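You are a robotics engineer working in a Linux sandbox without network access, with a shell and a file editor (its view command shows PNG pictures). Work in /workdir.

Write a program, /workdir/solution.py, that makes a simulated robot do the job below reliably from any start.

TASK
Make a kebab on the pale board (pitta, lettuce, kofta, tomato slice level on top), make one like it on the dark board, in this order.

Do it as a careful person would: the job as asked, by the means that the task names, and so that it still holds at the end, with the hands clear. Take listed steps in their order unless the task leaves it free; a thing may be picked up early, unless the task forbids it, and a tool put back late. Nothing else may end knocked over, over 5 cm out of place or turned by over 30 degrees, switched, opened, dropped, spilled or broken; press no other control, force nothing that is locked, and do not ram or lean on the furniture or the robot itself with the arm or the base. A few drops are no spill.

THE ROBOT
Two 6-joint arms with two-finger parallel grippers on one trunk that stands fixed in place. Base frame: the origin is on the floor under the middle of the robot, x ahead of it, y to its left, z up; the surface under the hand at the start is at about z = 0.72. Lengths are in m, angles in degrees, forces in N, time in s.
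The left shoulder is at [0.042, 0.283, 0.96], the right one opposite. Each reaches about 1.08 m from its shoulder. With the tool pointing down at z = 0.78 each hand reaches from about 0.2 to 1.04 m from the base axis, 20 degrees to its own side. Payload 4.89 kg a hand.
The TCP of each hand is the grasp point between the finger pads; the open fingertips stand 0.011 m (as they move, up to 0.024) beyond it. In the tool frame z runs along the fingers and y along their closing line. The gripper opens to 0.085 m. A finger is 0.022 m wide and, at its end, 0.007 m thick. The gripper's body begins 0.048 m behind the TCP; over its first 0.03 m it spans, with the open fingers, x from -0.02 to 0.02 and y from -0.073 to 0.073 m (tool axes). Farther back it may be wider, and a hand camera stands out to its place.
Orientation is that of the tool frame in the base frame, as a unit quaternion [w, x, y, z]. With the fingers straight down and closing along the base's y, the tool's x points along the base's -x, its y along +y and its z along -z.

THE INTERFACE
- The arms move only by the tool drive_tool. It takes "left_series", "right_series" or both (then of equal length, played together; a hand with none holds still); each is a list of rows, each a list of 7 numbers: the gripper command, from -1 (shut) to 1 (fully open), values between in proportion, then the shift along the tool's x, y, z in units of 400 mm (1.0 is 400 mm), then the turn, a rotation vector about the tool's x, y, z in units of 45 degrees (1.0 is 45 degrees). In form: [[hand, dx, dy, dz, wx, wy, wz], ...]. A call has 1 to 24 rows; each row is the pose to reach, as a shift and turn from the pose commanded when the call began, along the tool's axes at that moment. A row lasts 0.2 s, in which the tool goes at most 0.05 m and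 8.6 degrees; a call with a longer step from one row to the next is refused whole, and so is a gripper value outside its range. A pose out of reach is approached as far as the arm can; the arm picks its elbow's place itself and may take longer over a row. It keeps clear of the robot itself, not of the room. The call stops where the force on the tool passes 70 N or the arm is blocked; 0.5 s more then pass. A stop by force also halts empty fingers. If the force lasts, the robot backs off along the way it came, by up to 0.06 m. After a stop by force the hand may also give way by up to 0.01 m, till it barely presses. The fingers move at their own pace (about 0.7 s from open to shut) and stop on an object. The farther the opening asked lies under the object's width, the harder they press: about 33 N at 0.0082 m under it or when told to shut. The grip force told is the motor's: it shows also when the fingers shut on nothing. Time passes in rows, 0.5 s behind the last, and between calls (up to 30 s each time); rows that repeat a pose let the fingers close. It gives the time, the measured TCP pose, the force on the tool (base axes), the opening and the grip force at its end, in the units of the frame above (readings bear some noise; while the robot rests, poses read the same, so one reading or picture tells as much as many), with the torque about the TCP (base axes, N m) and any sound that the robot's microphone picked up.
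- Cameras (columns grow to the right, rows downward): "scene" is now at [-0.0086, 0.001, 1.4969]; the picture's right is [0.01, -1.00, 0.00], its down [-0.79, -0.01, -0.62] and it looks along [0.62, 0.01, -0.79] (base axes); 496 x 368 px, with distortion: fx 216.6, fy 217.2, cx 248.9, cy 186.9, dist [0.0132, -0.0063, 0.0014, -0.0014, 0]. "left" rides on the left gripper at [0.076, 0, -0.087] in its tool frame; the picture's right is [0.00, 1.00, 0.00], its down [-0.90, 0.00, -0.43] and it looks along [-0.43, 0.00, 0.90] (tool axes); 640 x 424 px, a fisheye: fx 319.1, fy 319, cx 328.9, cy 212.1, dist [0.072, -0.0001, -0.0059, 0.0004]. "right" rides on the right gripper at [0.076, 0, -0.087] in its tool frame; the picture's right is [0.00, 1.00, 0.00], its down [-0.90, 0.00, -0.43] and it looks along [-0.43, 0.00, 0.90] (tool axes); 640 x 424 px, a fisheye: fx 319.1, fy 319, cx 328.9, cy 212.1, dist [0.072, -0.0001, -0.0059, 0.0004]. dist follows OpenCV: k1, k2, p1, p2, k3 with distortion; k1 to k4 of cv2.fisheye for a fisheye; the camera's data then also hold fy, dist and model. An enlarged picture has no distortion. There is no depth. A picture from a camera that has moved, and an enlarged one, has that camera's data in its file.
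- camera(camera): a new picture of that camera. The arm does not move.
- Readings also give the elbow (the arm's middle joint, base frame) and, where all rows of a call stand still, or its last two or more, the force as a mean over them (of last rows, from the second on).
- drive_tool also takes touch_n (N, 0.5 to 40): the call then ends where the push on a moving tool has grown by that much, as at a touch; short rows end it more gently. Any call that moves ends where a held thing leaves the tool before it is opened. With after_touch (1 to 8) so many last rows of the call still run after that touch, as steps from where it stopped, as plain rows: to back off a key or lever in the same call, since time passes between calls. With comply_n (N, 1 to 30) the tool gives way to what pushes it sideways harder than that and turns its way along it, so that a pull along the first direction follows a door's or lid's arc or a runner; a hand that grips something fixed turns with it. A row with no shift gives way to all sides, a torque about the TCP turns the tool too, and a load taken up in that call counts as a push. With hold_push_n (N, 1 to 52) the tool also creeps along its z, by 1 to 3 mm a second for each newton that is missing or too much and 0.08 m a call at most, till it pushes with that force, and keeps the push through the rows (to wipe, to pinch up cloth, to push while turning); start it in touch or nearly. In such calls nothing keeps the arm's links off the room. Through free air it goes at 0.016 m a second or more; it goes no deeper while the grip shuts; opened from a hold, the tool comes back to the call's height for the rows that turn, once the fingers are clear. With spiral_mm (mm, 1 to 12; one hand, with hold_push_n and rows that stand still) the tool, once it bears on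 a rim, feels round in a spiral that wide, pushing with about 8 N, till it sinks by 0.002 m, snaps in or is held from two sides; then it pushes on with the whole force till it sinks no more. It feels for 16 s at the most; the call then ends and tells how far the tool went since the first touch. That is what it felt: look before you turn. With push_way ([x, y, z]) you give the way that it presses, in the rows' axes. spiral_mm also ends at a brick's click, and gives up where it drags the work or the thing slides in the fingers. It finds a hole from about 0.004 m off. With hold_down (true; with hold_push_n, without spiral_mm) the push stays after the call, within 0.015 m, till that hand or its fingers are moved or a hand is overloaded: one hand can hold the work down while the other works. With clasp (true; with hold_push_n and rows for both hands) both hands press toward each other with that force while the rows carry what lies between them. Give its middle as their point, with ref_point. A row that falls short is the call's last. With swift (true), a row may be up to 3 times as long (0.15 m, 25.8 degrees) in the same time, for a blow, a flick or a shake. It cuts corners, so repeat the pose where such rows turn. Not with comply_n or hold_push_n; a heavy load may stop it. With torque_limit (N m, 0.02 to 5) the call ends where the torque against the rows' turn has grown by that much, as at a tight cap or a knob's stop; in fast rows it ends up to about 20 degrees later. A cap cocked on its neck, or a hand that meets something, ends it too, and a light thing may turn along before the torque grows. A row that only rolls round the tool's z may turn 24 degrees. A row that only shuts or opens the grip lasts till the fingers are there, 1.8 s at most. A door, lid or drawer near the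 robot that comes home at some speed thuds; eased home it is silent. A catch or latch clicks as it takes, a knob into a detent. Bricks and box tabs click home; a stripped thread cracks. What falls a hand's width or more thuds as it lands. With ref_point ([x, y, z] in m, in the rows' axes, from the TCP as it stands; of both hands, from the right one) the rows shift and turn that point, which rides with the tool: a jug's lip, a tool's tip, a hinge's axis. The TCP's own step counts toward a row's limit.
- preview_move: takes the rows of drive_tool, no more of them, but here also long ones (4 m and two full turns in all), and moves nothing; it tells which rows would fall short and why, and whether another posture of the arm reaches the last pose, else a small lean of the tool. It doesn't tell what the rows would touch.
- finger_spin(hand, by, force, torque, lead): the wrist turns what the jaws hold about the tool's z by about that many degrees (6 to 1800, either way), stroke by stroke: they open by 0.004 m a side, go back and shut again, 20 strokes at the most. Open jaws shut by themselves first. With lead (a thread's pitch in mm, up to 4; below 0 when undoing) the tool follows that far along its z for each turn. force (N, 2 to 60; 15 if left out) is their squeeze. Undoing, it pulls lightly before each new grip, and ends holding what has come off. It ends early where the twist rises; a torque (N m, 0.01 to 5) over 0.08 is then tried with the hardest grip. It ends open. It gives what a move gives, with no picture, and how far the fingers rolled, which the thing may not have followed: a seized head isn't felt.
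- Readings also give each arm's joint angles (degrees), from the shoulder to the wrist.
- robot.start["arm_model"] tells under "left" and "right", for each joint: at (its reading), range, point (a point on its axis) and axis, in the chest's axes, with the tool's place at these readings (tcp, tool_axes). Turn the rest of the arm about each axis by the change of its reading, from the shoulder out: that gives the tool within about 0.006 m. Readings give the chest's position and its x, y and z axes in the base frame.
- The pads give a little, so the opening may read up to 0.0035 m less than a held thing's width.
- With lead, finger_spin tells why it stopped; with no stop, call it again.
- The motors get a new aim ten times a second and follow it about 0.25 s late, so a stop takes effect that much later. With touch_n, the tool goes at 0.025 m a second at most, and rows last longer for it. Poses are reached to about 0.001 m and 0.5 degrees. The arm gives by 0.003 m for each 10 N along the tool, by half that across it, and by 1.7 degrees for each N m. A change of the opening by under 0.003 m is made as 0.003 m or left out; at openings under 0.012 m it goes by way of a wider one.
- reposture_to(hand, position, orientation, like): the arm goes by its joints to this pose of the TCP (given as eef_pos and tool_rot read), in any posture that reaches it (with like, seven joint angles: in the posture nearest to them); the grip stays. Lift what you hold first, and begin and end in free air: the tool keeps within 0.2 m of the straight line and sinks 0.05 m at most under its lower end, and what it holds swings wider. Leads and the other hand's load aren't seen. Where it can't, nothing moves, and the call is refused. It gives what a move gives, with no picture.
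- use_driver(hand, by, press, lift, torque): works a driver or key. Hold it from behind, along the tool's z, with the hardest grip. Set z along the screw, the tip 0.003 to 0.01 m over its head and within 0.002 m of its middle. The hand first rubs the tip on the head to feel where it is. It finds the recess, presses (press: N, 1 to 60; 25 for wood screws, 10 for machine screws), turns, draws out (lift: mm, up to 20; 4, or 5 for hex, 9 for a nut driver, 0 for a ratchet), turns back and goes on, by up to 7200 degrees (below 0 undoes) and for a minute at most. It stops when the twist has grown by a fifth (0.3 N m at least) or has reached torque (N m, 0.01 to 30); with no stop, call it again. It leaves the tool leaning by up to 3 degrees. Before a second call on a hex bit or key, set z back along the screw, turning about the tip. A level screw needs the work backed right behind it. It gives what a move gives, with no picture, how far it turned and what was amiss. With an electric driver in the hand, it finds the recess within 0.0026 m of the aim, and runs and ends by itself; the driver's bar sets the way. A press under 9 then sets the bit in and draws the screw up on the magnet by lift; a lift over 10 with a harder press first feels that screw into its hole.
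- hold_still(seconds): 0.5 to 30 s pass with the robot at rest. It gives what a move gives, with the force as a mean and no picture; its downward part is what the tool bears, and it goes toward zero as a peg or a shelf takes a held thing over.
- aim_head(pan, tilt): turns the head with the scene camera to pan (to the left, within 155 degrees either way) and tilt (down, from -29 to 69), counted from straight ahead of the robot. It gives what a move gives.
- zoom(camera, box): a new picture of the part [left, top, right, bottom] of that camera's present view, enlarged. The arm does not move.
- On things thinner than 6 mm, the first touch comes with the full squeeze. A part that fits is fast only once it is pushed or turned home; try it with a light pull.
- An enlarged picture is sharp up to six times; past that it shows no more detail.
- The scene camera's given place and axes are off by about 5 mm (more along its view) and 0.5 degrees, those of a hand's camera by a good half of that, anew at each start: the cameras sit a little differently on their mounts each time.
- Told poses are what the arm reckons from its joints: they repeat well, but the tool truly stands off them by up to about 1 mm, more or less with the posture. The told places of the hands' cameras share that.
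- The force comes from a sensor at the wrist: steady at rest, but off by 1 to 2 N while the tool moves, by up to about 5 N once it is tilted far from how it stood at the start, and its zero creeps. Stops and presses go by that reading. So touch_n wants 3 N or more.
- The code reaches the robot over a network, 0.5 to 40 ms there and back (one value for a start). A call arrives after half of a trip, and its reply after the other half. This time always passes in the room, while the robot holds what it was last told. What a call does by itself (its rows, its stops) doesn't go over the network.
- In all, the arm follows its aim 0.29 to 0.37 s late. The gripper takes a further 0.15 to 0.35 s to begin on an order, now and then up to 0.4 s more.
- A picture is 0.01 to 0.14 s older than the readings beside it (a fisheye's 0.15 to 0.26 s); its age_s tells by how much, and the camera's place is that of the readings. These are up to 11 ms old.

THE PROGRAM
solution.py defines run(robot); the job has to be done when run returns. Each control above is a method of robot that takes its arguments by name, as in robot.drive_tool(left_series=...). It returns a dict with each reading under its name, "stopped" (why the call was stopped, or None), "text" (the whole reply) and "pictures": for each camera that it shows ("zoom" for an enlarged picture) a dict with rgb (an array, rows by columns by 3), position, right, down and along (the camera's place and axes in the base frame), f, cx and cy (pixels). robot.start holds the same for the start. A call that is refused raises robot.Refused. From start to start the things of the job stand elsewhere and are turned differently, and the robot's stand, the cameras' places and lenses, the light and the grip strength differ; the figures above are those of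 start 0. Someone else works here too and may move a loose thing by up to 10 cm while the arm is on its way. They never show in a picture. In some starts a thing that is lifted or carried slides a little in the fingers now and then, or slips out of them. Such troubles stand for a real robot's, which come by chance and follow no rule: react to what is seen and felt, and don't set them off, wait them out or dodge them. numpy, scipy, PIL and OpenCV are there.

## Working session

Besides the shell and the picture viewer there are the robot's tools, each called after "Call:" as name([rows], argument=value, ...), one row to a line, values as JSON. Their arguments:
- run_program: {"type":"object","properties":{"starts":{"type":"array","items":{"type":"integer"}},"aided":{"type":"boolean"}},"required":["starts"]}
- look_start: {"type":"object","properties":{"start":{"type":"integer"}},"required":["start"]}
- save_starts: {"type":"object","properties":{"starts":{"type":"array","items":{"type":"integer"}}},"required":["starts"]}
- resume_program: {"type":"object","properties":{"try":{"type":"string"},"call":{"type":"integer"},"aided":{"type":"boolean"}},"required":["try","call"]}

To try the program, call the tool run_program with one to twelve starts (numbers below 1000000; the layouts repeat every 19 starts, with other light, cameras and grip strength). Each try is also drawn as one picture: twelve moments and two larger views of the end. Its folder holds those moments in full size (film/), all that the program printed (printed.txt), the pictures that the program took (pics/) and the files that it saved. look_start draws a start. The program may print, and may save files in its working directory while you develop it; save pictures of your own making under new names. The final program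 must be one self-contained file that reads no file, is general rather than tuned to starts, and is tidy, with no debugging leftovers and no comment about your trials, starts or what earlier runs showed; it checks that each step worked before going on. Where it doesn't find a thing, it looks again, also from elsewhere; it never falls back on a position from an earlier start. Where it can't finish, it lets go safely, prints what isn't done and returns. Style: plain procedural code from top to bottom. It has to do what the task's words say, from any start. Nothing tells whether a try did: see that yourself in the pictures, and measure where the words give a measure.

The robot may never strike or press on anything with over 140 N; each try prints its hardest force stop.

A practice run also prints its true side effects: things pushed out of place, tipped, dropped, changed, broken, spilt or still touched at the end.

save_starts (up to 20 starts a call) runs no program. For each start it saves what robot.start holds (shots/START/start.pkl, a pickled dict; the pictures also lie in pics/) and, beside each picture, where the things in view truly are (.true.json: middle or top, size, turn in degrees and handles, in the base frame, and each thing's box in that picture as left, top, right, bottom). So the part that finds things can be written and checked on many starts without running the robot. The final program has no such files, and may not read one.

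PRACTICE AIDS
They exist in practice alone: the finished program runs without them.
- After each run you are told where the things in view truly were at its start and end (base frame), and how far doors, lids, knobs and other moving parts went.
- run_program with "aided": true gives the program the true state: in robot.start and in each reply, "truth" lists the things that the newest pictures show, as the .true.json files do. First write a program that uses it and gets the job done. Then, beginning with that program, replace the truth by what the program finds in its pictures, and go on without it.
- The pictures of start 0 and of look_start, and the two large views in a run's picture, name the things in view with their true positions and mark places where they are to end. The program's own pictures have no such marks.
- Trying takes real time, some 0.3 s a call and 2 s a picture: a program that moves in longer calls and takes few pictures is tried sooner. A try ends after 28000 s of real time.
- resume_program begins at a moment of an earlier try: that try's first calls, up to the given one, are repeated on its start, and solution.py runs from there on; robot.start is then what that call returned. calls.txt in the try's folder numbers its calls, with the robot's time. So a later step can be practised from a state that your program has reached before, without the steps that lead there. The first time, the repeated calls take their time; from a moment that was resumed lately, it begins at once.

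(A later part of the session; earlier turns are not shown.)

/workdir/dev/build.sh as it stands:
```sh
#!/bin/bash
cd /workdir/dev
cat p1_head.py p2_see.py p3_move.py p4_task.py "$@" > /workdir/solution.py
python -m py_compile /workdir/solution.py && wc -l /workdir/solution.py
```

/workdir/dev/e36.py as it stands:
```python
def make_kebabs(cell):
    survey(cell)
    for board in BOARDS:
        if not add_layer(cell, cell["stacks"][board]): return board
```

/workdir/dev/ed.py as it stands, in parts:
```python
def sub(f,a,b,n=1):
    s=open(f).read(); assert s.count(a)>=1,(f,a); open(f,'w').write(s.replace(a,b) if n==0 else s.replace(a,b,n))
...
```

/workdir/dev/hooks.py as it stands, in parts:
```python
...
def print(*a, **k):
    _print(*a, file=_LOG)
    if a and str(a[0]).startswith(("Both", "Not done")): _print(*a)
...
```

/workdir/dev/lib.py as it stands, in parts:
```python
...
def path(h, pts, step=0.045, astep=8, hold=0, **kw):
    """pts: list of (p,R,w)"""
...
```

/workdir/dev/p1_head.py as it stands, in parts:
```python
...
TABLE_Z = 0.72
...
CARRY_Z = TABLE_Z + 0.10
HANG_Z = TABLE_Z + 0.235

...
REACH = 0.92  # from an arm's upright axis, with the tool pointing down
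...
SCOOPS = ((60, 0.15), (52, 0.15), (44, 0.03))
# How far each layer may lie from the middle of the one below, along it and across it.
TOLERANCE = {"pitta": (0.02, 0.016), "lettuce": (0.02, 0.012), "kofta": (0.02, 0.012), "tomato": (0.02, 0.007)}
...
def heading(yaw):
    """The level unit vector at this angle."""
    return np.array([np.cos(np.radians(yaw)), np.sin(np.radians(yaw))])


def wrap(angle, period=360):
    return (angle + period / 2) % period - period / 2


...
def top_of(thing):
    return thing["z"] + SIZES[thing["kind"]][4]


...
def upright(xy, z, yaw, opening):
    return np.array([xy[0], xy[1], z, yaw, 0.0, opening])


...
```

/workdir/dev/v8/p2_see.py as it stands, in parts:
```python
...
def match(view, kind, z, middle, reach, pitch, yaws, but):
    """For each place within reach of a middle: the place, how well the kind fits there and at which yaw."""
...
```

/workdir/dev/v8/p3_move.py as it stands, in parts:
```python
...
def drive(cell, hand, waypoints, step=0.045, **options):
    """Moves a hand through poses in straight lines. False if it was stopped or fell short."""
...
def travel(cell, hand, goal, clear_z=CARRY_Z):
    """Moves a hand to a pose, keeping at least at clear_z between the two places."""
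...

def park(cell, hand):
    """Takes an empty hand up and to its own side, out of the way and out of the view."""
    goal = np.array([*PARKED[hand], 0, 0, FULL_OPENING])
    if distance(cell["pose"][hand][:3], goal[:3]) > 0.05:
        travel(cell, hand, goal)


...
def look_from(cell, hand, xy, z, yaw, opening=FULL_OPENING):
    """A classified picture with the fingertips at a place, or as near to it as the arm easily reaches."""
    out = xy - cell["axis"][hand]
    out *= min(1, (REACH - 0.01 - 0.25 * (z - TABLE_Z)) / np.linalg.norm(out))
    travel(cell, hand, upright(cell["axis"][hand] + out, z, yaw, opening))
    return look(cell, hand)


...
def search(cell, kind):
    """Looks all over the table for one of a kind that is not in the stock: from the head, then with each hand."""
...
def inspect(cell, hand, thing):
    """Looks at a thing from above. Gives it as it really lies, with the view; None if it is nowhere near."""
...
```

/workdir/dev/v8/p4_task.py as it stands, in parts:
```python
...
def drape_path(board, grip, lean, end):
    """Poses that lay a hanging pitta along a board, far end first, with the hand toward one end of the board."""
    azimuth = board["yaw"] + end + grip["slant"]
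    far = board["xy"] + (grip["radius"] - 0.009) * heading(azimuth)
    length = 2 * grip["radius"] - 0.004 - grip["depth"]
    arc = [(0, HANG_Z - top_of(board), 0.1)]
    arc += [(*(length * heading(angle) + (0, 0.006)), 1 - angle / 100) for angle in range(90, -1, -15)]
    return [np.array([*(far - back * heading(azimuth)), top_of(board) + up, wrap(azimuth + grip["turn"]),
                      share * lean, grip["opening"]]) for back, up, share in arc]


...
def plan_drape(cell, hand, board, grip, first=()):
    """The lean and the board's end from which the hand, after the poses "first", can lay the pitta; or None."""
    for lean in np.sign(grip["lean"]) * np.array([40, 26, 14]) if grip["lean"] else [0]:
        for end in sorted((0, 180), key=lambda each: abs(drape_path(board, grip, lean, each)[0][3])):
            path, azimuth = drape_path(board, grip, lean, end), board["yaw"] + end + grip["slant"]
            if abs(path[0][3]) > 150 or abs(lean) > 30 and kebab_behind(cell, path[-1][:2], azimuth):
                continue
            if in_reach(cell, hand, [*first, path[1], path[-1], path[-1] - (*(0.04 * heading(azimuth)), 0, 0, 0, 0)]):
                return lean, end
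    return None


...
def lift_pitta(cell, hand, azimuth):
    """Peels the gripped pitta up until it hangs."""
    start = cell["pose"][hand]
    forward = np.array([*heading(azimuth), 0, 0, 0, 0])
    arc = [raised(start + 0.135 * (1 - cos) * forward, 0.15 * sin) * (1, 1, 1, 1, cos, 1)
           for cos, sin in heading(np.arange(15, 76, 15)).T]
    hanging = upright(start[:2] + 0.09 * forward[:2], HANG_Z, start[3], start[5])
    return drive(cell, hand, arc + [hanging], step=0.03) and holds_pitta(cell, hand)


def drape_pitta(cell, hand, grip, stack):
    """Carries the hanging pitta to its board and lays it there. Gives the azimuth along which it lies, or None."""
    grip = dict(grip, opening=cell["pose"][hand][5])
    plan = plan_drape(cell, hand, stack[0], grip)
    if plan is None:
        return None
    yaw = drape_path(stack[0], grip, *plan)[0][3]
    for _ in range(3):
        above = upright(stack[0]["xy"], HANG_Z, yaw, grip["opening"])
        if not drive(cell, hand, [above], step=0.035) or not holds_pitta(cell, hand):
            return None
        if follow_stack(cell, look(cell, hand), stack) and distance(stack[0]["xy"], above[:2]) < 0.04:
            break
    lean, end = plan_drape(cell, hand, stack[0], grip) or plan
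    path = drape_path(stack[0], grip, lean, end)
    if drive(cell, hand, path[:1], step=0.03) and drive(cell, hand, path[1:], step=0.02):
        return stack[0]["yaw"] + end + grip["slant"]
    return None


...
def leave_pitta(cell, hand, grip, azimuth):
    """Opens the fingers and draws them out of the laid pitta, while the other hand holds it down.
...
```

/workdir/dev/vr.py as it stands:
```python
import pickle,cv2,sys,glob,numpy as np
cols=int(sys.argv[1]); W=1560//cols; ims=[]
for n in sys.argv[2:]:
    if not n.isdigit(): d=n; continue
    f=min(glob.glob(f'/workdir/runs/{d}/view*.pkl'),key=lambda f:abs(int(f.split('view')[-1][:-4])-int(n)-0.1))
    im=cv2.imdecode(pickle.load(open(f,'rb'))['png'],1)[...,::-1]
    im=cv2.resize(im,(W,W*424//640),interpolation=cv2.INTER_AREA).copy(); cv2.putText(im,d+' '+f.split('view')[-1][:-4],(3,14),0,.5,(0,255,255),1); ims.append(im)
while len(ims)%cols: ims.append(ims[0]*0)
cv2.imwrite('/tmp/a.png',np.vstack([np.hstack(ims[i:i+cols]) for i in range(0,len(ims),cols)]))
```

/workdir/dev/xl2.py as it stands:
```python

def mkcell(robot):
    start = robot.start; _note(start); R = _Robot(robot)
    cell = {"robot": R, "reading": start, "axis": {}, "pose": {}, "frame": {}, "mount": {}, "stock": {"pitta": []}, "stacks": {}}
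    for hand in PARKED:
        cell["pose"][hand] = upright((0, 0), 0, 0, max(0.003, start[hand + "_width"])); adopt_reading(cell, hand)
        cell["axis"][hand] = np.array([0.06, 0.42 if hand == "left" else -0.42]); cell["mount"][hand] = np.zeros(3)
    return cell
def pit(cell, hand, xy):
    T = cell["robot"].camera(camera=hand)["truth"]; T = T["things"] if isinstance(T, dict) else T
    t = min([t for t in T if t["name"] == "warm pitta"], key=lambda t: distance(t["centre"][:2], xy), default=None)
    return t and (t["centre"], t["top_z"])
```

View /tmp/a.png

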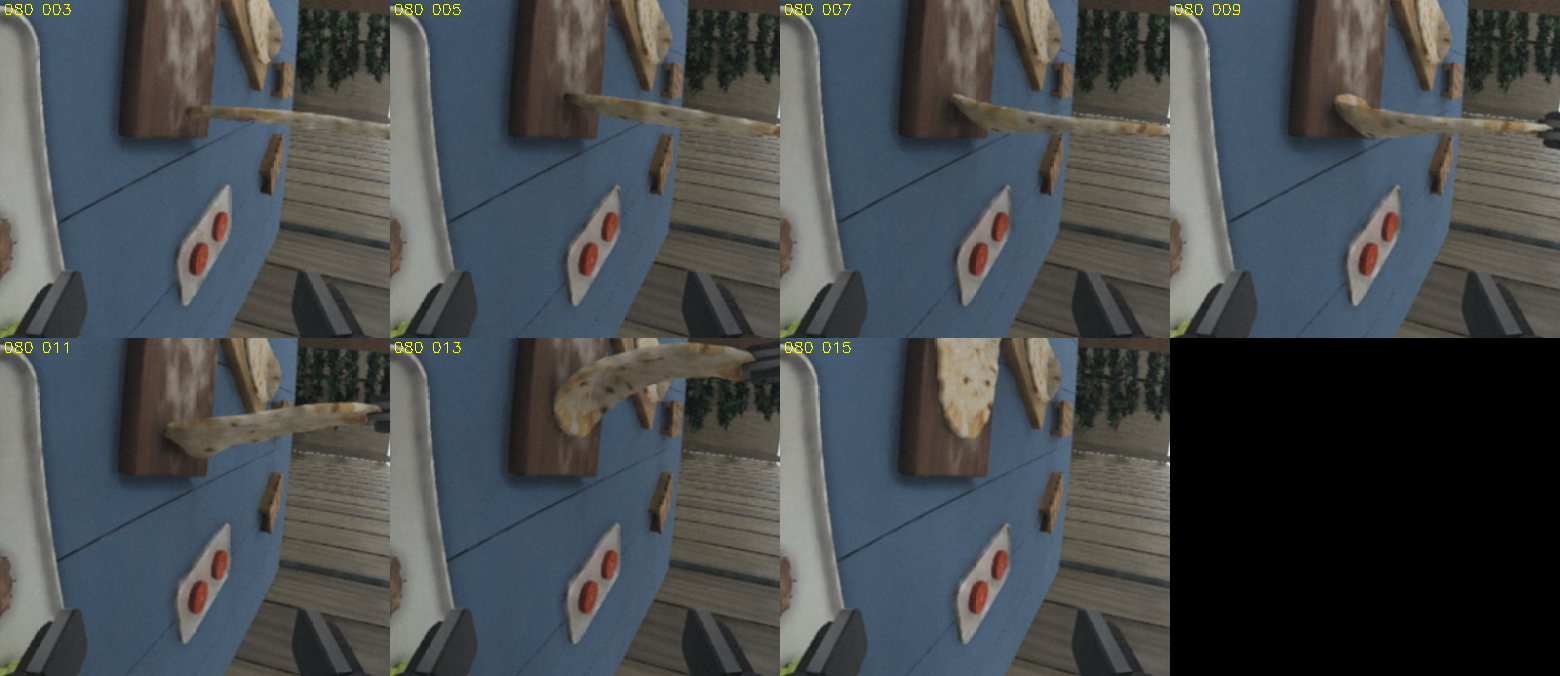

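```bash
cd /workdir/dev; python - <<'E'
from ed import *
sub('p1_head.py','HANG_Z = TABLE_Z + 0.235','HANG_Z = TABLE_Z + 0.27')
sub('p1_head.py','''# How far each layer may lie''','''# The way of the fingers that lay a pitta, in shares of its free length back from its far end and up from the board,
# and the share of their last lean. Hanging dough stretches, and tucks under unless it meets the board on a slant.
DRAPE = [(-0.25, 1.6, 0.1), (-0.25, 1.4, 0.1), (0.0, 1.2, 0.15), (0.26, 1.04, 0.25), (0.5, 0.88, 0.4),
         (0.71, 0.71, 0.55), (0.87, 0.5, 0.7), (0.97, 0.26, 0.85), (1.0, 0.0, 1.0)]
# How far each layer may lie''')
sub('p4_task.py','''    arc = [(0, HANG_Z - top_of(board), 0.1)]
    arc += [(*(length * heading(angle) + (0, 0.006)), 1 - angle / 100) for angle in range(90, -1, -15)]
    return [np.array([*(far - back * heading(azimuth)), top_of(board) + up, wrap(azimuth + grip["turn"]),
                      share * lean, grip["opening"]]) for back, up, share in arc]
''','''    return [np.array([*(far - back * length * heading(azimuth)), top_of(board) + 0.006 + up * length,
                      wrap(azimuth + grip["turn"]), share * lean, grip["opening"]]) for back, up, share in DRAPE]
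''')
sub('p4_task.py','[*first, path[1], path[-1], path[-1] -','[*first, path[0], path[-1], path[-1] -')
sub('p4_task.py','''    hanging = upright(start[:2] + 0.09 * forward[:2], HANG_Z, start[3], start[5])
''','''    hanging = upright(within_reach(cell, hand, start[:2] + 0.09 * forward[:2], HANG_Z), HANG_Z, start[3], start[5])
''')
sub('p3_move.py','''    out = xy - cell["axis"][hand]
    out *= min(1, (REACH - 0.01 - 0.25 * (z - TABLE_Z)) / np.linalg.norm(out))
    travel(cell, hand, upright(cell["axis"][hand] + out, z, yaw, opening))
''','''    travel(cell, hand, upright(within_reach(cell, hand, xy, z), z, yaw, opening))
''')
sub('p3_move.py','''def park(cell, hand):''','''def within_reach(cell, hand, xy, z):
    """The place nearest to this one that an upright hand easily reaches at a height."""
    out = xy - cell["axis"][hand]
    return cell["axis"][hand] + out * min(1, (REACH - 0.01 - 0.25 * (z - TABLE_Z)) / np.linalg.norm(out))


def park(cell, hand):''')
E
cat > e40.py <<'E'
def run(robot):
    cell = mkcell(robot); h = "left"
    if robot.start["t"] < 123 and robot.start["left_eef_pos"][0] < 0.8:
        board = {"kind": "dark board", "xy": np.array([0.517, -0.03]), "yaw": 169.0, "z": 0.72}
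        grip = {"slant": 0, "radius": 0.0875, "depth": 0.018, "turn": 90.0, "lean": -60}; cell["pose"][h][5] = 0.0022
    else:
        board = {"kind": "dark board", "xy": np.array([0.473, -0.025]), "yaw": 8.0, "z": 0.72}
        grip = {"slant": 24, "radius": 0.081, "depth": 0.018, "turn": 90.0, "lean": -44}; cell["pose"][h][5] = 0.00296
    cell["pose"]["right"][5] = 0.085
    stack = cell["stacks"]["dark board"] = [board]
    p = cell["pose"][h]
    drive(cell, h, [upright(within_reach(cell, h, p[:2], HANG_Z), HANG_Z, p[3], p[5])])
    az = drape_pitta(cell, h, grip, stack)
    leave_pitta(cell, h, grip, az)
    inspect(cell, h, dict(board, kind="pitta", z=0.738))
E
./build.sh hooks.py xl2.py e40.py; grep "^\(27[3-6]\) " ../runs/076_start61/calls.txt
```

```text
1236 /workdir/solution.py
273 127.0 s drive_tool
274 130.1 s drive_tool
275 130.1 s preview_move
276 134.1 s drive_tool
```

Call:
resume_program(try="076_start83", call=76, aided=true)

```text
start 83: the program crashed; ended at 127 s after 4 calls; force stops 0; side effects: warm pitta is still touched; picture: runs/081_start83/film.png
truly, at the start (base frame, m): warm pitta middle [0.573, 0.475, 0.751]; warm pitta middle [0.762, 0.42, 0.751]; cos lettuce leaf middle [0.714, -0.296, 0.732], turned -92.0 degrees; cos lettuce leaf middle [0.813, -0.299, 0.732], turned -92.0 degrees; lamb kofta middle [0.56, -0.294, 0.734]; lamb kofta middle [0.632, -0.299, 0.733]; tomato slice middle [0.779, 0.096, 0.729]; tomato slice middle [0.792, 0.021, 0.729]; pale board middle [0.475, 0.214, 0.729], turned -125.0 degrees; dark board middle [0.517, -0.028, 0.729], turned 169.0 degrees; slatted trivet middle [0.573, 0.474, 0.734], turned -90.0 degrees; white fillings tray middle [0.691, -0.297, 0.726], turned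 -92.0 degrees; slatted trivet middle [0.762, 0.421, 0.734], turned -61.0 degrees; white tomato dish middle [0.786, 0.059, 0.724], turned -80.0 degrees
truly, at the end (base frame, m): warm pitta middle [0.478, 0.214, 0.743]; warm pitta middle [0.514, -0.04, 0.891]; cos lettuce leaf middle [0.714, -0.296, 0.732], turned -92.0 degrees; cos lettuce leaf middle [0.813, -0.299, 0.732], turned -92.0 degrees; lamb kofta middle [0.56, -0.294, 0.734]; lamb kofta middle [0.632, -0.299, 0.733]; tomato slice middle [0.779, 0.096, 0.729]; tomato slice middle [0.792, 0.021, 0.729]; pale board middle [0.475, 0.214, 0.729], turned -125.0 degrees; dark board middle [0.517, -0.028, 0.729], turned 169.0 degrees; white tomato dish middle [0.786, 0.059, 0.724], turned -80.0 degrees; white fillings tray middle [0.691, -0.297, 0.726], turned -92.0 degrees
Traceback (most recent call last):
  File "solution.py", line 1234, in run
    az = drape_pitta(cell, h, grip, stack)
  File "solution.py", line 844, in drape_pitta
    if follow_stack(cell, look(cell, hand), stack) and distance(stack[0]["xy"], above[:2]) < 0.04:
       ~~~~~~~~~~~~^^^^^^^^^^^^^^^^^^^^^^^^^^^^^^^
  File "solution.py", line 1181, in g
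    print(f" {name}:", show(a, r) if show else r)
                       ~~~~^^^^^^
  File "solution.py", line 1201, in <lambda>
    _wrap("follow_stack", lambda a, r: f"{r} " + _thing(a, a[2][-1]))
                                                 ~~~~~~^^^^^^^^^^^^^
  File "solution.py", line 1187, in _thing
    s = f"{r['kind']} {r['xy']} yaw {r['yaw']:.0f} z {r['z']:.4f} fit {r['fit']:.2f}"
                                                                       ~^^^^^^^
KeyError: 'fit'
```

Call:
resume_program(try="076_start61", call=274, aided=true)

```text
start 61: the program crashed; ended at 135 s after 4 calls; force stops 0; side effects: warm pitta is still touched; picture: runs/082_start61/film.png
truly, at the start (base frame, m): warm pitta middle [0.583, 0.417, 0.751]; warm pitta middle [0.894, 0.389, 0.751]; cos lettuce leaf middle [0.871, -0.24, 0.732], turned -106.0 degrees; cos lettuce leaf middle [0.965, -0.268, 0.732], turned -106.0 degrees; lamb kofta middle [0.722, -0.201, 0.734]; lamb kofta middle [0.79, -0.223, 0.733]; tomato slice middle [0.863, 0.1, 0.729]; tomato slice middle [0.863, 0.024, 0.729]; pale board middle [0.616, 0.194, 0.729], turned 171.0 degrees; dark board middle [0.478, -0.022, 0.729], turned 8.0 degrees; slatted trivet middle [0.582, 0.416, 0.734], turned -121.0 degrees; white fillings tray middle [0.848, -0.236, 0.726], turned -106.0 degrees; slatted trivet middle [0.894, 0.389, 0.734], turned -123.0 degrees; white tomato dish middle [0.863, 0.062, 0.724], turned -90.0 degrees
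truly, at the end (base frame, m): warm pitta middle [0.613, 0.195, 0.741]; warm pitta middle [0.459, -0.036, 0.88]; cos lettuce leaf middle [0.871, -0.24, 0.732], turned -106.0 degrees; cos lettuce leaf middle [0.965, -0.268, 0.732], turned -106.0 degrees; lamb kofta middle [0.722, -0.201, 0.734]; lamb kofta middle [0.79, -0.223, 0.733]; tomato slice middle [0.863, 0.1, 0.729]; tomato slice middle [0.863, 0.024, 0.729]; pale board middle [0.616, 0.194, 0.729], turned 171.0 degrees; dark board middle [0.478, -0.022, 0.729], turned 8.0 degrees
Traceback (most recent call last):
  File "solution.py", line 1234, in run
    az = drape_pitta(cell, h, grip, stack)
  File "solution.py", line 844, in drape_pitta
    if follow_stack(cell, look(cell, hand), stack) and distance(stack[0]["xy"], above[:2]) < 0.04:
       ~~~~~~~~~~~~^^^^^^^^^^^^^^^^^^^^^^^^^^^^^^^
  File "solution.py", line 1181, in g
    print(f" {name}:", show(a, r) if show else r)
                       ~~~~^^^^^^
  File "solution.py", line 1201, in <lambda>
    _wrap("follow_stack", lambda a, r: f"{r} " + _thing(a, a[2][-1]))
                                                 ~~~~~~^^^^^^^^^^^^^
  File "solution.py", line 1187, in _thing
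    s = f"{r['kind']} {r['xy']} yaw {r['yaw']:.0f} z {r['z']:.4f} fit {r['fit']:.2f}"
                                                                       ~^^^^^^^
KeyError: 'fit'
```

```bash
cd /workdir/dev; sed -i 's/"z": 0.72}/"z": 0.72, "fit": 1}/' e40.py; ./build.sh hooks.py xl2.py e40.py
```

```text
1236 /workdir/solution.py
```

Call:
resume_program(try="076_start83", call=76, aided=true)

```text
start 83: the program ran to its end; ended at 173 s after 32 calls; force stops 0; side effects: none; picture: runs/083_start83/film.png
truly, at the start (base frame, m): warm pitta middle [0.573, 0.475, 0.751]; warm pitta middle [0.762, 0.42, 0.751]; cos lettuce leaf middle [0.714, -0.296, 0.732], turned -92.0 degrees; cos lettuce leaf middle [0.813, -0.299, 0.732], turned -92.0 degrees; lamb kofta middle [0.56, -0.294, 0.734]; lamb kofta middle [0.632, -0.299, 0.733]; tomato slice middle [0.779, 0.096, 0.729]; tomato slice middle [0.792, 0.021, 0.729]; pale board middle [0.475, 0.214, 0.729], turned -125.0 degrees; dark board middle [0.517, -0.028, 0.729], turned 169.0 degrees; slatted trivet middle [0.573, 0.474, 0.734], turned -90.0 degrees; white fillings tray middle [0.691, -0.297, 0.726], turned -92.0 degrees; slatted trivet middle [0.762, 0.421, 0.734], turned -61.0 degrees; white tomato dish middle [0.786, 0.059, 0.724], turned -80.0 degrees
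truly, at the end (base frame, m): warm pitta middle [0.478, 0.214, 0.743]; warm pitta middle [0.511, -0.029, 0.741]; cos lettuce leaf middle [0.714, -0.296, 0.732], turned -92.0 degrees; cos lettuce leaf middle [0.813, -0.299, 0.732], turned -92.0 degrees; lamb kofta middle [0.56, -0.294, 0.734]; lamb kofta middle [0.632, -0.299, 0.733]; tomato slice middle [0.779, 0.096, 0.729]; tomato slice middle [0.792, 0.021, 0.729]; pale board middle [0.475, 0.214, 0.729], turned -125.0 degrees; dark board middle [0.517, -0.028, 0.729], turned 169.0 degrees; white tomato dish middle [0.786, 0.059, 0.724], turned -80.0 degrees; white fillings tray middle [0.691, -0.297, 0.726], turned -92.0 degrees
```

Call:
resume_program(try="076_start61", call=274, aided=true)

```text
start 61: the program ran to its end; ended at 181 s after 32 calls; force stops 0; side effects: none; picture: runs/084_start61/film.png
truly, at the start (base frame, m): warm pitta middle [0.583, 0.417, 0.751]; warm pitta middle [0.894, 0.389, 0.751]; cos lettuce leaf middle [0.871, -0.24, 0.732], turned -106.0 degrees; cos lettuce leaf middle [0.965, -0.268, 0.732], turned -106.0 degrees; lamb kofta middle [0.722, -0.201, 0.734]; lamb kofta middle [0.79, -0.223, 0.733]; tomato slice middle [0.863, 0.1, 0.729]; tomato slice middle [0.863, 0.024, 0.729]; pale board middle [0.616, 0.194, 0.729], turned 171.0 degrees; dark board middle [0.478, -0.022, 0.729], turned 8.0 degrees; slatted trivet middle [0.582, 0.416, 0.734], turned -121.0 degrees; white fillings tray middle [0.848, -0.236, 0.726], turned -106.0 degrees; slatted trivet middle [0.894, 0.389, 0.734], turned -123.0 degrees; white tomato dish middle [0.863, 0.062, 0.724], turned -90.0 degrees
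truly, at the end (base frame, m): warm pitta middle [0.613, 0.195, 0.741]; warm pitta middle [0.462, -0.034, 0.741]; cos lettuce leaf middle [0.871, -0.24, 0.732], turned -106.0 degrees; cos lettuce leaf middle [0.965, -0.268, 0.732], turned -106.0 degrees; lamb kofta middle [0.722, -0.201, 0.734]; lamb kofta middle [0.79, -0.223, 0.733]; tomato slice middle [0.863, 0.1, 0.729]; tomato slice middle [0.863, 0.024, 0.729]; pale board middle [0.616, 0.194, 0.729], turned 171.0 degrees; dark board middle [0.478, -0.022, 0.729], turned 8.0 degrees; white tomato dish middle [0.863, 0.062, 0.724], turned -90.0 degrees; white fillings tray middle [0.848, -0.236, 0.726], turned -106.0 degrees
```

```bash
cd /workdir/dev; python vr.py 4 083_start83 4 32 084_start61 4 32; grep "pitta" ../runs/084_start61/log.txt | cut -c1-130; grep "inspect" ../runs/083_start83/log.txt | cut -c1-130
```

```text
      TRUTH t=130.1 warm pitta [0.613, 0.195, 0.741] yaw None tilt None top 0.745
      TRUTH t=130.1 warm pitta [0.893, 0.371, 0.846] yaw None tilt None top 0.963 corners [[0.838, 0.386, 0.787], [0.836, 0.381, 0
      TRUTH t=130.9 warm pitta [0.89, 0.36, 0.872] yaw None tilt None top 0.997 corners [[0.835, 0.37, 0.828], [0.834, 0.366, 0.82
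      TRUTH t=134.9 warm pitta [0.461, -0.039, 0.88] yaw None tilt None top 1.006 corners [[0.441, 0.01, 0.847], [0.436, 0.007, 0.
      TRUTH t=None warm pitta [0.478, -0.007, 0.884] yaw None tilt None top 1.006 corners [[0.467, 0.056, 0.813], [0.456, 0.051, 0
      TRUTH t=136.6 warm pitta [0.383, -0.077, 0.859] yaw None tilt None top 0.983 corners [[0.363, -0.02, 0.796], [0.355, -0.024,
      TRUTH t=141.8 warm pitta [0.461, -0.035, 0.741] yaw None tilt None top 0.755 corners [[0.538, 0.014, 0.752], [0.374, -0.027,
      TRUTH t=155.4 warm pitta [0.466, -0.033, 0.746] yaw None tilt None top 0.795 corners [[0.575, 0.018, 0.779], [0.375, -0.026,
 leave_pitta: None
 spot: pitta [ 0.451 -0.042] yaw 16 z 0.7380 fit 0.69 | err [-11.  -8.] true z 0.741 yaw None
 inspect: pitta [ 0.451 -0.042] yaw 16 z 0.7380 fit 0.69 | err [-11.  -8.] true z 0.741 yaw None
 inspect: pitta [ 0.516 -0.027] yaw 166 z 0.7380 fit 0.72 | err [5. 2.] true z 0.741 yaw None
```

View /tmp/a.png

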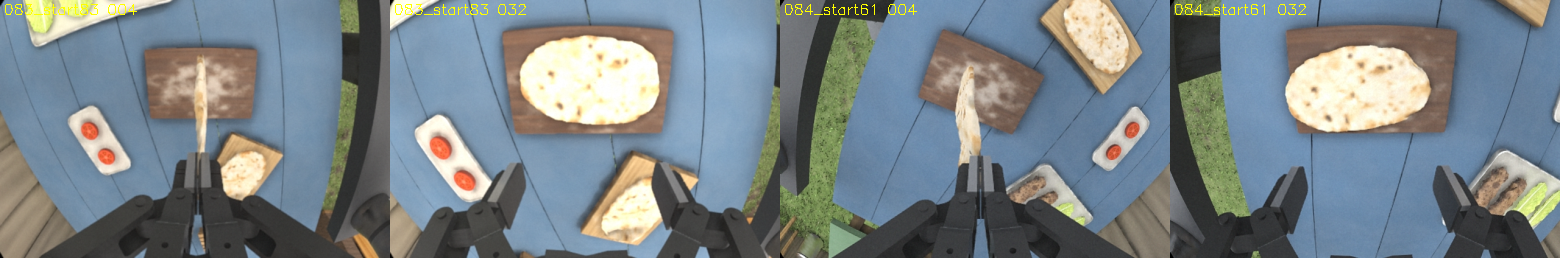

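```bash
cd /workdir/dev; python - <<'E'
from ed import *
sub('p1_head.py','DRAPE = [(-0.25, 1.6, 0.1), (-0.25, 1.4, 0.1), (0.0, 1.2, 0.15), (0.26, 1.04, 0.25), (0.5, 0.88, 0.4),','DRAPE = [(-0.2, 1.6, 0.1), (-0.2, 1.45, 0.1), (0.05, 1.2, 0.15), (0.28, 1.04, 0.25), (0.5, 0.88, 0.4),')
sub('p4_task.py','''    if drive(cell, hand, path[:1], step=0.03) and drive(cell, hand, path[1:], step=0.02):''','''    if drive(cell, hand, path[:1], step=0.015) and drive(cell, hand, path[1:], step=0.02):''')
E
cat > po.py <<'E'
import re,glob,sys,numpy as np
R=[]
for d in sorted(glob.glob('/workdir/runs/'+sys.argv[1])):
    L=open(d+'/log.txt').read().split('\n'); want=False
    for l in L:
        if l.startswith(' find_overhang: {'): sl=int(re.search(r"'slant': (-?\d+)",l)[1])
        m=re.match(r' follow_stack: True \w+ board \[(.*?)\] yaw (-?\d+)',l)
        if m: b=np.array([float(x) for x in m[1].split()]); by=float(m[2])
        m=re.match(r' plan_drape: \(.*, (\d+)\)',l)
        if m: end=int(m[1])
        if l.startswith(' leave_pitta'): want=True
        if want and l.startswith(' inspect: pitta'):
            want=False; xy=np.array([float(x) for x in re.search(r'\[(.*?)\]',l)[1].split()]); yaw=float(re.search(r'yaw (-?\d+)',l)[1])
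            a=np.radians(by+end); o=xy-b; R.append((o@[np.cos(a),np.sin(a)]*1000,o@[-np.sin(a),np.cos(a)]*1000,(yaw-by+90)%180-90,sl))
R=np.array(R); print(len(R),'far/across/yaw mean',R.mean(0).round(1),'sd',R.std(0).round(1),'min',R.min(0).round(),'max',R.max(0).round())
print(' '.join(f'{r[0]:.0f}/{r[1]:.0f}'+('s' if r[3] else '') for r in R))
E
python po.py '0[67][67]_*' | head -1; ./build.sh hooks.py e36.py
```

```text
71 far/across/yaw mean [6.5 9.4 1.7 2.4] sd [29.2 61.3 12.7  8.3] min [ -9.  -6. -24.  -8.] max [241. 465.  76.  32.]
1213 /workdir/solution.py
```

Call:
run_program(starts=[60,61,82,83,85,86,87,88,89,90,91,92], aided=true)

```text
start 60: the program ran to its end; ended at 172 s after 98 calls; force stops 0; side effects: none; picture: runs/085_start60/film.png
truly, at the start (base frame, m): warm pitta middle [0.55, 0.214, 0.745]; warm pitta middle [0.746, 0.192, 0.751]; cos lettuce leaf middle [0.63, -0.489, 0.732], turned -78.0 degrees; cos lettuce leaf middle [0.727, -0.468, 0.732], turned -78.0 degrees; lamb kofta middle [0.481, -0.524, 0.734]; lamb kofta middle [0.551, -0.511, 0.733]; tomato slice middle [0.771, -0.183, 0.729]; tomato slice middle [0.746, -0.255, 0.729]; pale board middle [0.498, 0.034, 0.729], turned -98.0 degrees; dark board middle [0.536, -0.249, 0.729], turned 5.0 degrees; white fillings tray middle [0.608, -0.495, 0.726], turned -78.0 degrees; slatted trivet middle [0.585, 0.25, 0.734], turned -90.0 degrees; slatted trivet middle [0.746, 0.193, 0.734], turned -120.0 degrees; white tomato dish middle [0.759, -0.219, 0.724], turned -109.0 degrees
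truly, at the end (base frame, m): warm pitta middle [0.525, -0.258, 0.741]; warm pitta middle [0.501, 0.039, 0.741]; cos lettuce leaf middle [0.63, -0.489, 0.732], turned -78.0 degrees; cos lettuce leaf middle [0.727, -0.468, 0.732], turned -78.0 degrees; lamb kofta middle [0.481, -0.524, 0.734]; lamb kofta middle [0.551, -0.511, 0.733]; tomato slice middle [0.771, -0.183, 0.729]; tomato slice middle [0.746, -0.255, 0.729]; pale board middle [0.498, 0.035, 0.729], turned -98.0 degrees; dark board middle [0.536, -0.249, 0.729], turned 5.0 degrees; white fillings tray middle [0.608, -0.495, 0.726], turned -78.0 degrees; slatted trivet middle [0.585, 0.25, 0.734], turned -90.0 degrees
Both kebabs are made.

start 61: the program ran to its end; ended at 192 s after 207 calls; force stops 0; side effects: none; picture: runs/085_start61/film.png
truly, at the start (base frame, m): warm pitta middle [0.583, 0.417, 0.751]; warm pitta middle [0.894, 0.389, 0.751]; cos lettuce leaf middle [0.871, -0.24, 0.732], turned -106.0 degrees; cos lettuce leaf middle [0.965, -0.268, 0.732], turned -106.0 degrees; lamb kofta middle [0.722, -0.201, 0.734]; lamb kofta middle [0.79, -0.223, 0.733]; tomato slice middle [0.863, 0.1, 0.729]; tomato slice middle [0.863, 0.024, 0.729]; pale board middle [0.616, 0.194, 0.729], turned 171.0 degrees; dark board middle [0.478, -0.022, 0.729], turned 8.0 degrees; slatted trivet middle [0.582, 0.416, 0.734], turned -121.0 degrees; white fillings tray middle [0.848, -0.236, 0.726], turned -106.0 degrees; slatted trivet middle [0.894, 0.389, 0.734], turned -123.0 degrees; white tomato dish middle [0.863, 0.062, 0.724], turned -90.0 degrees
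truly, at the end (base frame, m): warm pitta middle [0.613, 0.192, 0.741]; warm pitta middle [0.465, -0.033, 0.741]; cos lettuce leaf middle [0.871, -0.24, 0.732], turned -106.0 degrees; cos lettuce leaf middle [0.965, -0.268, 0.732], turned -106.0 degrees; lamb kofta middle [0.722, -0.201, 0.734]; lamb kofta middle [0.79, -0.223, 0.733]; tomato slice middle [0.863, 0.1, 0.729]; tomato slice middle [0.863, 0.024, 0.729]; pale board middle [0.616, 0.194, 0.729], turned 171.0 degrees; dark board middle [0.478, -0.022, 0.729], turned 8.0 degrees; slatted trivet middle [0.582, 0.416, 0.734], turned -121.0 degrees
Both kebabs are made.

start 82: the program ran to its end; ended at 176 s after 100 calls; force stops 0; side effects: none; picture: runs/085_start82/film.png
truly, at the start (base frame, m): warm pitta middle [0.507, 0.411, 0.751]; warm pitta middle [0.786, 0.324, 0.751]; cos lettuce leaf middle [0.648, -0.342, 0.732], turned -102.0 degrees; cos lettuce leaf middle [0.745, -0.363, 0.732], turned -102.0 degrees; lamb kofta middle [0.498, -0.312, 0.734]; lamb kofta middle [0.567, -0.33, 0.733]; tomato slice middle [0.776, 0.097, 0.729]; tomato slice middle [0.768, 0.022, 0.729]; pale board middle [0.548, 0.179, 0.729], turned -107.0 degrees; dark board middle [0.589, -0.074, 0.729], turned -97.0 degrees; white fillings tray middle [0.625, -0.339, 0.726], turned -102.0 degrees; slatted trivet middle [0.507, 0.41, 0.734], turned -91.0 degrees; slatted trivet middle [0.786, 0.324, 0.734], turned -66.0 degrees; white tomato dish middle [0.772, 0.059, 0.724], turned -96.0 degrees
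truly, at the end (base frame, m): warm pitta middle [0.547, 0.188, 0.741]; warm pitta middle [0.585, -0.081, 0.741]; cos lettuce leaf middle [0.648, -0.342, 0.732], turned -102.0 degrees; cos lettuce leaf middle [0.745, -0.363, 0.732], turned -102.0 degrees; lamb kofta middle [0.498, -0.312, 0.734]; lamb kofta middle [0.567, -0.33, 0.733]; tomato slice middle [0.776, 0.097, 0.729]; tomato slice middle [0.768, 0.022, 0.729]; pale board middle [0.548, 0.179, 0.729], turned -107.0 degrees; dark board middle [0.589, -0.074, 0.729], turned -97.0 degrees; slatted trivet middle [0.507, 0.41, 0.734], turned -91.0 degrees; white fillings tray middle [0.625, -0.339, 0.726], turned -102.0 degrees
Both kebabs are made.

start 83: the program ran to its end; ended at 161 s after 97 calls; force stops 0; side effects: none; picture: runs/085_start83/film.png
truly, at the start (base frame, m): warm pitta middle [0.573, 0.475, 0.751]; warm pitta middle [0.762, 0.42, 0.751]; cos lettuce leaf middle [0.714, -0.296, 0.732], turned -92.0 degrees; cos lettuce leaf middle [0.813, -0.299, 0.732], turned -92.0 degrees; lamb kofta middle [0.56, -0.294, 0.734]; lamb kofta middle [0.632, -0.299, 0.733]; tomato slice middle [0.779, 0.096, 0.729]; tomato slice middle [0.792, 0.021, 0.729]; pale board middle [0.475, 0.214, 0.729], turned -125.0 degrees; dark board middle [0.517, -0.028, 0.729], turned 169.0 degrees; slatted trivet middle [0.573, 0.474, 0.734], turned -90.0 degrees; white fillings tray middle [0.691, -0.297, 0.726], turned -92.0 degrees; slatted trivet middle [0.762, 0.421, 0.734], turned -61.0 degrees; white tomato dish middle [0.786, 0.059, 0.724], turned -80.0 degrees
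truly, at the end (base frame, m): warm pitta middle [0.473, 0.211, 0.741]; warm pitta middle [0.517, -0.033, 0.741]; cos lettuce leaf middle [0.714, -0.296, 0.732], turned -92.0 degrees; cos lettuce leaf middle [0.813, -0.299, 0.732], turned -92.0 degrees; lamb kofta middle [0.56, -0.294, 0.734]; lamb kofta middle [0.632, -0.299, 0.733]; tomato slice middle [0.779, 0.096, 0.729]; tomato slice middle [0.792, 0.021, 0.729]; pale board middle [0.475, 0.214, 0.729], turned -125.0 degrees; dark board middle [0.517, -0.028, 0.729], turned 169.0 degrees; slatted trivet middle [0.573, 0.474, 0.734], turned -90.0 degrees; slatted trivet middle [0.762, 0.421, 0.734], turned -61.0 degrees
Both kebabs are made.

start 85: the program ran to its end; ended at 180 s after 108 calls; force stops 0; side effects: none; picture: runs/085_start85/film.png
truly, at the start (base frame, m): warm pitta middle [0.446, 0.241, 0.751]; warm pitta middle [0.7, 0.195, 0.751]; cos lettuce leaf middle [0.558, -0.493, 0.732], turned -73.0 degrees; cos lettuce leaf middle [0.653, -0.464, 0.732], turned -73.0 degrees; lamb kofta middle [0.412, -0.541, 0.734]; lamb kofta middle [0.481, -0.522, 0.733]; tomato slice middle [0.75, -0.041, 0.729]; tomato slice middle [0.744, -0.116, 0.729]; pale board middle [0.387, -0.019, 0.729], turned 98.0 degrees; dark board middle [0.566, -0.202, 0.729], turned -86.0 degrees; white fillings tray middle [0.537, -0.501, 0.726], turned -73.0 degrees; white tomato dish middle [0.747, -0.078, 0.724], turned -94.0 degrees; slatted trivet middle [0.7, 0.196, 0.734], turned -74.0 degrees; slatted trivet middle [0.446, 0.24, 0.734], turned -85.0 degrees
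truly, at the end (base frame, m): warm pitta middle [0.389, -0.011, 0.743]; warm pitta middle [0.56, -0.193, 0.741]; cos lettuce leaf middle [0.558, -0.493, 0.732], turned -73.0 degrees; cos lettuce leaf middle [0.653, -0.464, 0.732], turned -73.0 degrees; lamb kofta middle [0.412, -0.541, 0.734]; lamb kofta middle [0.481, -0.522, 0.733]; tomato slice middle [0.75, -0.041, 0.729]; tomato slice middle [0.744, -0.116, 0.729]; pale board middle [0.387, -0.019, 0.729], turned 98.0 degrees; dark board middle [0.566, -0.202, 0.729], turned -86.0 degrees; white fillings tray middle [0.537, -0.501, 0.726], turned -73.0 degrees; slatted trivet middle [0.446, 0.24, 0.734], turned -85.0 degrees
Both kebabs are made.

start 86: the program ran to its end; ended at 190 s after 101 calls; force stops 0; side effects: none; picture: runs/085_start86/film.png
truly, at the start (base frame, m): warm pitta middle [0.615, 0.415, 0.751]; warm pitta middle [0.794, 0.447, 0.751]; cos lettuce leaf middle [0.768, -0.316, 0.732], turned -87.0 degrees; cos lettuce leaf middle [0.867, -0.311, 0.732], turned -87.0 degrees; lamb kofta middle [0.615, -0.327, 0.734]; lamb kofta middle [0.686, -0.326, 0.733]; tomato slice middle [0.837, -0.002, 0.729]; tomato slice middle [0.873, -0.069, 0.729]; pale board middle [0.596, 0.194, 0.729], turned 122.0 degrees; dark board middle [0.592, -0.071, 0.729], turned 163.0 degrees; white fillings tray middle [0.745, -0.319, 0.726], turned -87.0 degrees; slatted trivet middle [0.614, 0.415, 0.734], turned -116.0 degrees; slatted trivet middle [0.794, 0.447, 0.734], turned -78.0 degrees; white tomato dish middle [0.855, -0.036, 0.724], turned -61.0 degrees
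truly, at the end (base frame, m): warm pitta middle [0.589, 0.2, 0.741]; warm pitta middle [0.59, -0.075, 0.741]; cos lettuce leaf middle [0.768, -0.316, 0.732], turned -87.0 degrees; cos lettuce leaf middle [0.867, -0.311, 0.732], turned -87.0 degrees; lamb kofta middle [0.615, -0.327, 0.734]; lamb kofta middle [0.686, -0.326, 0.733]; tomato slice middle [0.837, -0.002, 0.729]; tomato slice middle [0.873, -0.069, 0.729]; pale board middle [0.596, 0.194, 0.729], turned 122.0 degrees; dark board middle [0.592, -0.071, 0.729], turned 163.0 degrees; slatted trivet middle [0.614, 0.415, 0.734], turned -116.0 degrees
Both kebabs are made.

start 87: the program ran to its end; ended at 178 s after 104 calls; force stops 0; side effects: none; picture: runs/085_start87/film.png
truly, at the start (base frame, m): warm pitta middle [0.551, 0.322, 0.751]; warm pitta middle [0.789, 0.342, 0.751]; cos lettuce leaf middle [0.555, -0.316, 0.732], turned -93.0 degrees; cos lettuce leaf middle [0.653, -0.322, 0.732], turned -93.0 degrees; lamb kofta middle [0.401, -0.311, 0.734]; lamb kofta middle [0.473, -0.318, 0.733]; tomato slice middle [0.721, 0.11, 0.729]; tomato slice middle [0.696, 0.038, 0.729]; pale board middle [0.322, 0.132, 0.729], turned -6.0 degrees; dark board middle [0.387, -0.064, 0.729], turned 6.0 degrees; white fillings tray middle [0.532, -0.317, 0.726], turned -93.0 degrees; slatted trivet middle [0.551, 0.322, 0.734], turned -91.0 degrees; white tomato dish middle [0.708, 0.074, 0.724], turned -109.0 degrees; slatted trivet middle [0.789, 0.343, 0.734], turned -71.0 degrees
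truly, at the end (base frame, m): warm pitta middle [0.325, 0.132, 0.741]; warm pitta middle [0.386, -0.062, 0.741]; cos lettuce leaf middle [0.555, -0.316, 0.732], turned -93.0 degrees; cos lettuce leaf middle [0.653, -0.322, 0.732], turned -93.0 degrees; lamb kofta middle [0.401, -0.311, 0.734]; lamb kofta middle [0.473, -0.318, 0.733]; tomato slice middle [0.721, 0.11, 0.729]; tomato slice middle [0.696, 0.038, 0.729]; pale board middle [0.322, 0.132, 0.729], turned -6.0 degrees; dark board middle [0.387, -0.064, 0.729], turned 6.0 degrees; slatted trivet middle [0.551, 0.322, 0.734], turned -91.0 degrees; white fillings tray middle [0.532, -0.317, 0.726], turned -93.0 degrees
Both kebabs are made.

start 88: the program ran to its end; ended at 187 s after 109 calls; force stops 0; side effects: none; picture: runs/085_start88/film.png
truly, at the start (base frame, m): warm pitta middle [0.572, 0.267, 0.751]; warm pitta middle [0.826, 0.259, 0.751]; cos lettuce leaf middle [0.708, -0.441, 0.732], turned -110.0 degrees; cos lettuce leaf middle [0.801, -0.475, 0.732], turned -110.0 degrees; lamb kofta middle [0.563, -0.39, 0.734]; lamb kofta middle [0.629, -0.418, 0.733]; tomato slice middle [0.846, -0.039, 0.729]; tomato slice middle [0.831, -0.113, 0.729]; pale board middle [0.572, 0.072, 0.729], turned -174.0 degrees; dark board middle [0.558, -0.138, 0.729], turned -83.0 degrees; slatted trivet middle [0.571, 0.266, 0.734], turned -110.0 degrees; white fillings tray middle [0.686, -0.434, 0.726], turned -110.0 degrees; slatted trivet middle [0.826, 0.26, 0.734], turned -58.0 degrees
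truly, at the end (base frame, m): warm pitta middle [0.575, 0.071, 0.743]; warm pitta middle [0.557, -0.139, 0.742]; cos lettuce leaf middle [0.708, -0.441, 0.732], turned -110.0 degrees; cos lettuce leaf middle [0.801, -0.475, 0.732], turned -110.0 degrees; lamb kofta middle [0.563, -0.39, 0.734]; lamb kofta middle [0.629, -0.418, 0.733]; tomato slice middle [0.846, -0.039, 0.729]; tomato slice middle [0.831, -0.113, 0.729]; pale board middle [0.572, 0.072, 0.729], turned -174.0 degrees; dark board middle [0.558, -0.138, 0.729], turned -83.0 degrees; white fillings tray middle [0.686, -0.434, 0.726], turned -110.0 degrees; slatted trivet middle [0.571, 0.266, 0.734], turned -110.0 degrees
Both kebabs are made.

start 89: the program ran to its end; ended at 189 s after 115 calls; force stops 0; side effects: none; picture: runs/085_start89/film.png
truly, at the start (base frame, m): warm pitta middle [0.46, 0.426, 0.751]; warm pitta middle [0.752, 0.332, 0.751]; cos lettuce leaf middle [0.565, -0.298, 0.732], turned -89.0 degrees; cos lettuce leaf middle [0.663, -0.296, 0.732], turned -89.0 degrees; lamb kofta middle [0.411, -0.303, 0.734]; lamb kofta middle [0.482, -0.304, 0.733]; tomato slice middle [0.739, 0.0, 0.729]; tomato slice middle [0.766, -0.071, 0.729]; pale board middle [0.535, 0.196, 0.729], turned -134.0 degrees; dark board middle [0.568, -0.061, 0.729], turned -92.0 degrees; slatted trivet middle [0.752, 0.332, 0.734], turned -121.0 degrees; white fillings tray middle [0.541, -0.3, 0.726], turned -89.0 degrees; slatted trivet middle [0.459, 0.425, 0.734], turned -60.0 degrees; white tomato dish middle [0.753, -0.035, 0.724], turned -70.0 degrees
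truly, at the end (base frame, m): warm pitta middle [0.567, -0.052, 0.743]; warm pitta middle [0.534, 0.19, 0.741]; cos lettuce leaf middle [0.565, -0.298, 0.732], turned -89.0 degrees; cos lettuce leaf middle [0.663, -0.296, 0.732], turned -89.0 degrees; lamb kofta middle [0.411, -0.303, 0.734]; lamb kofta middle [0.482, -0.304, 0.733]; tomato slice middle [0.739, 0.0, 0.729]; tomato slice middle [0.766, -0.071, 0.729]; pale board middle [0.535, 0.196, 0.729], turned -134.0 degrees; dark board middle [0.568, -0.061, 0.729], turned -92.0 degrees; slatted trivet middle [0.459, 0.425, 0.734], turned -60.0 degrees; white fillings tray middle [0.541, -0.3, 0.726], turned -89.0 degrees
Both kebabs are made.

start 90: the program ran to its end; ended at 182 s after 102 calls; force stops 0; side effects: none; picture: runs/085_start90/film.png
truly, at the start (base frame, m): warm pitta middle [0.64, 0.43, 0.751]; warm pitta middle [0.827, 0.376, 0.751]; cos lettuce leaf middle [0.717, -0.347, 0.732], turned -105.0 degrees; cos lettuce leaf middle [0.812, -0.373, 0.732], turned -105.0 degrees; lamb kofta middle [0.568, -0.311, 0.734]; lamb kofta middle [0.636, -0.332, 0.733]; tomato slice middle [0.792, 0.169, 0.729]; tomato slice middle [0.811, 0.096, 0.729]; pale board middle [0.584, 0.162, 0.729], turned 75.0 degrees; dark board middle [0.525, -0.071, 0.729], turned 11.0 degrees; white fillings tray middle [0.694, -0.343, 0.726], turned -105.0 degrees; slatted trivet middle [0.64, 0.429, 0.734], turned -92.0 degrees; white tomato dish middle [0.801, 0.133, 0.724], turned -76.0 degrees
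truly, at the end (base frame, m): warm pitta middle [0.585, 0.159, 0.741]; warm pitta middle [0.521, -0.073, 0.741]; cos lettuce leaf middle [0.717, -0.347, 0.732], turned -105.0 degrees; cos lettuce leaf middle [0.812, -0.373, 0.732], turned -105.0 degrees; lamb kofta middle [0.568, -0.311, 0.734]; lamb kofta middle [0.636, -0.332, 0.733]; tomato slice middle [0.792, 0.169, 0.729]; tomato slice middle [0.811, 0.096, 0.729]; pale board middle [0.584, 0.162, 0.729], turned 75.0 degrees; dark board middle [0.525, -0.071, 0.729], turned 11.0 degrees; slatted trivet middle [0.64, 0.429, 0.734], turned -92.0 degrees; white fillings tray middle [0.694, -0.343, 0.726], turned -105.0 degrees
Both kebabs are made.

start 91: the program ran to its end; ended at 176 s after 96 calls; force stops 0; side effects: none; picture: runs/085_start91/film.png
truly, at the start (base frame, m): warm pitta middle [0.62, 0.332, 0.751]; warm pitta middle [0.793, 0.301, 0.751]; cos lettuce leaf middle [0.666, -0.4, 0.732], turned -87.0 degrees; cos lettuce leaf middle [0.764, -0.395, 0.732], turned -87.0 degrees; lamb kofta middle [0.513, -0.412, 0.734]; lamb kofta middle [0.584, -0.411, 0.733]; tomato slice middle [0.831, -0.101, 0.729]; tomato slice middle [0.864, -0.169, 0.729]; pale board middle [0.56, 0.09, 0.729], turned 16.0 degrees; dark board middle [0.625, -0.13, 0.729], turned -92.0 degrees; slatted trivet middle [0.62, 0.331, 0.734], turned -80.0 degrees; white fillings tray middle [0.643, -0.403, 0.726], turned -87.0 degrees; slatted trivet middle [0.794, 0.302, 0.734], turned -105.0 degrees; white tomato dish middle [0.848, -0.135, 0.724], turned -64.0 degrees
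truly, at the end (base frame, m): warm pitta middle [0.559, 0.089, 0.741]; warm pitta middle [0.624, -0.135, 0.741]; cos lettuce leaf middle [0.666, -0.4, 0.732], turned -87.0 degrees; cos lettuce leaf middle [0.764, -0.395, 0.732], turned -87.0 degrees; lamb kofta middle [0.513, -0.412, 0.734]; lamb kofta middle [0.584, -0.411, 0.733]; tomato slice middle [0.831, -0.101, 0.729]; tomato slice middle [0.864, -0.169, 0.729]; pale board middle [0.56, 0.09, 0.729], turned 16.0 degrees; dark board middle [0.625, -0.13, 0.729], turned -92.0 degrees; white fillings tray middle [0.643, -0.403, 0.726], turned -87.0 degrees; slatted trivet middle [0.62, 0.331, 0.734], turned -80.0 degrees
Both kebabs are made.

start 92: the program ran to its end; ended at 189 s after 111 calls; force stops 0; side effects: none; picture: runs/085_start92/film.png
truly, at the start (base frame, m): warm pitta middle [0.59, 0.415, 0.751]; warm pitta middle [0.798, 0.289, 0.751]; cos lettuce leaf middle [0.652, -0.303, 0.732], turned -86.0 degrees; cos lettuce leaf middle [0.75, -0.296, 0.732], turned -86.0 degrees; lamb kofta middle [0.499, -0.317, 0.734]; lamb kofta middle [0.571, -0.315, 0.733]; tomato slice middle [0.813, 0.083, 0.729]; tomato slice middle [0.794, 0.01, 0.729]; pale board middle [0.587, 0.173, 0.729], turned 92.0 degrees; dark board middle [0.55, -0.064, 0.729], turned -86.0 degrees; slatted trivet middle [0.59, 0.414, 0.734], turned -67.0 degrees; white fillings tray middle [0.629, -0.306, 0.726], turned -86.0 degrees; slatted trivet middle [0.798, 0.29, 0.734], turned -70.0 degrees
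truly, at the end (base frame, m): warm pitta middle [0.585, 0.187, 0.741]; warm pitta middle [0.551, -0.061, 0.741]; cos lettuce leaf middle [0.652, -0.303, 0.732], turned -86.0 degrees; cos lettuce leaf middle [0.75, -0.296, 0.732], turned -86.0 degrees; lamb kofta middle [0.499, -0.317, 0.734]; lamb kofta middle [0.571, -0.315, 0.733]; tomato slice middle [0.813, 0.083, 0.729]; tomato slice middle [0.794, 0.01, 0.729]; pale board middle [0.587, 0.173, 0.729], turned 92.0 degrees; dark board middle [0.55, -0.064, 0.729], turned -86.0 degrees; slatted trivet middle [0.59, 0.414, 0.734], turned -67.0 degrees; white fillings tray middle [0.629, -0.306, 0.726], turned -86.0 degrees
Both kebabs are made.
```

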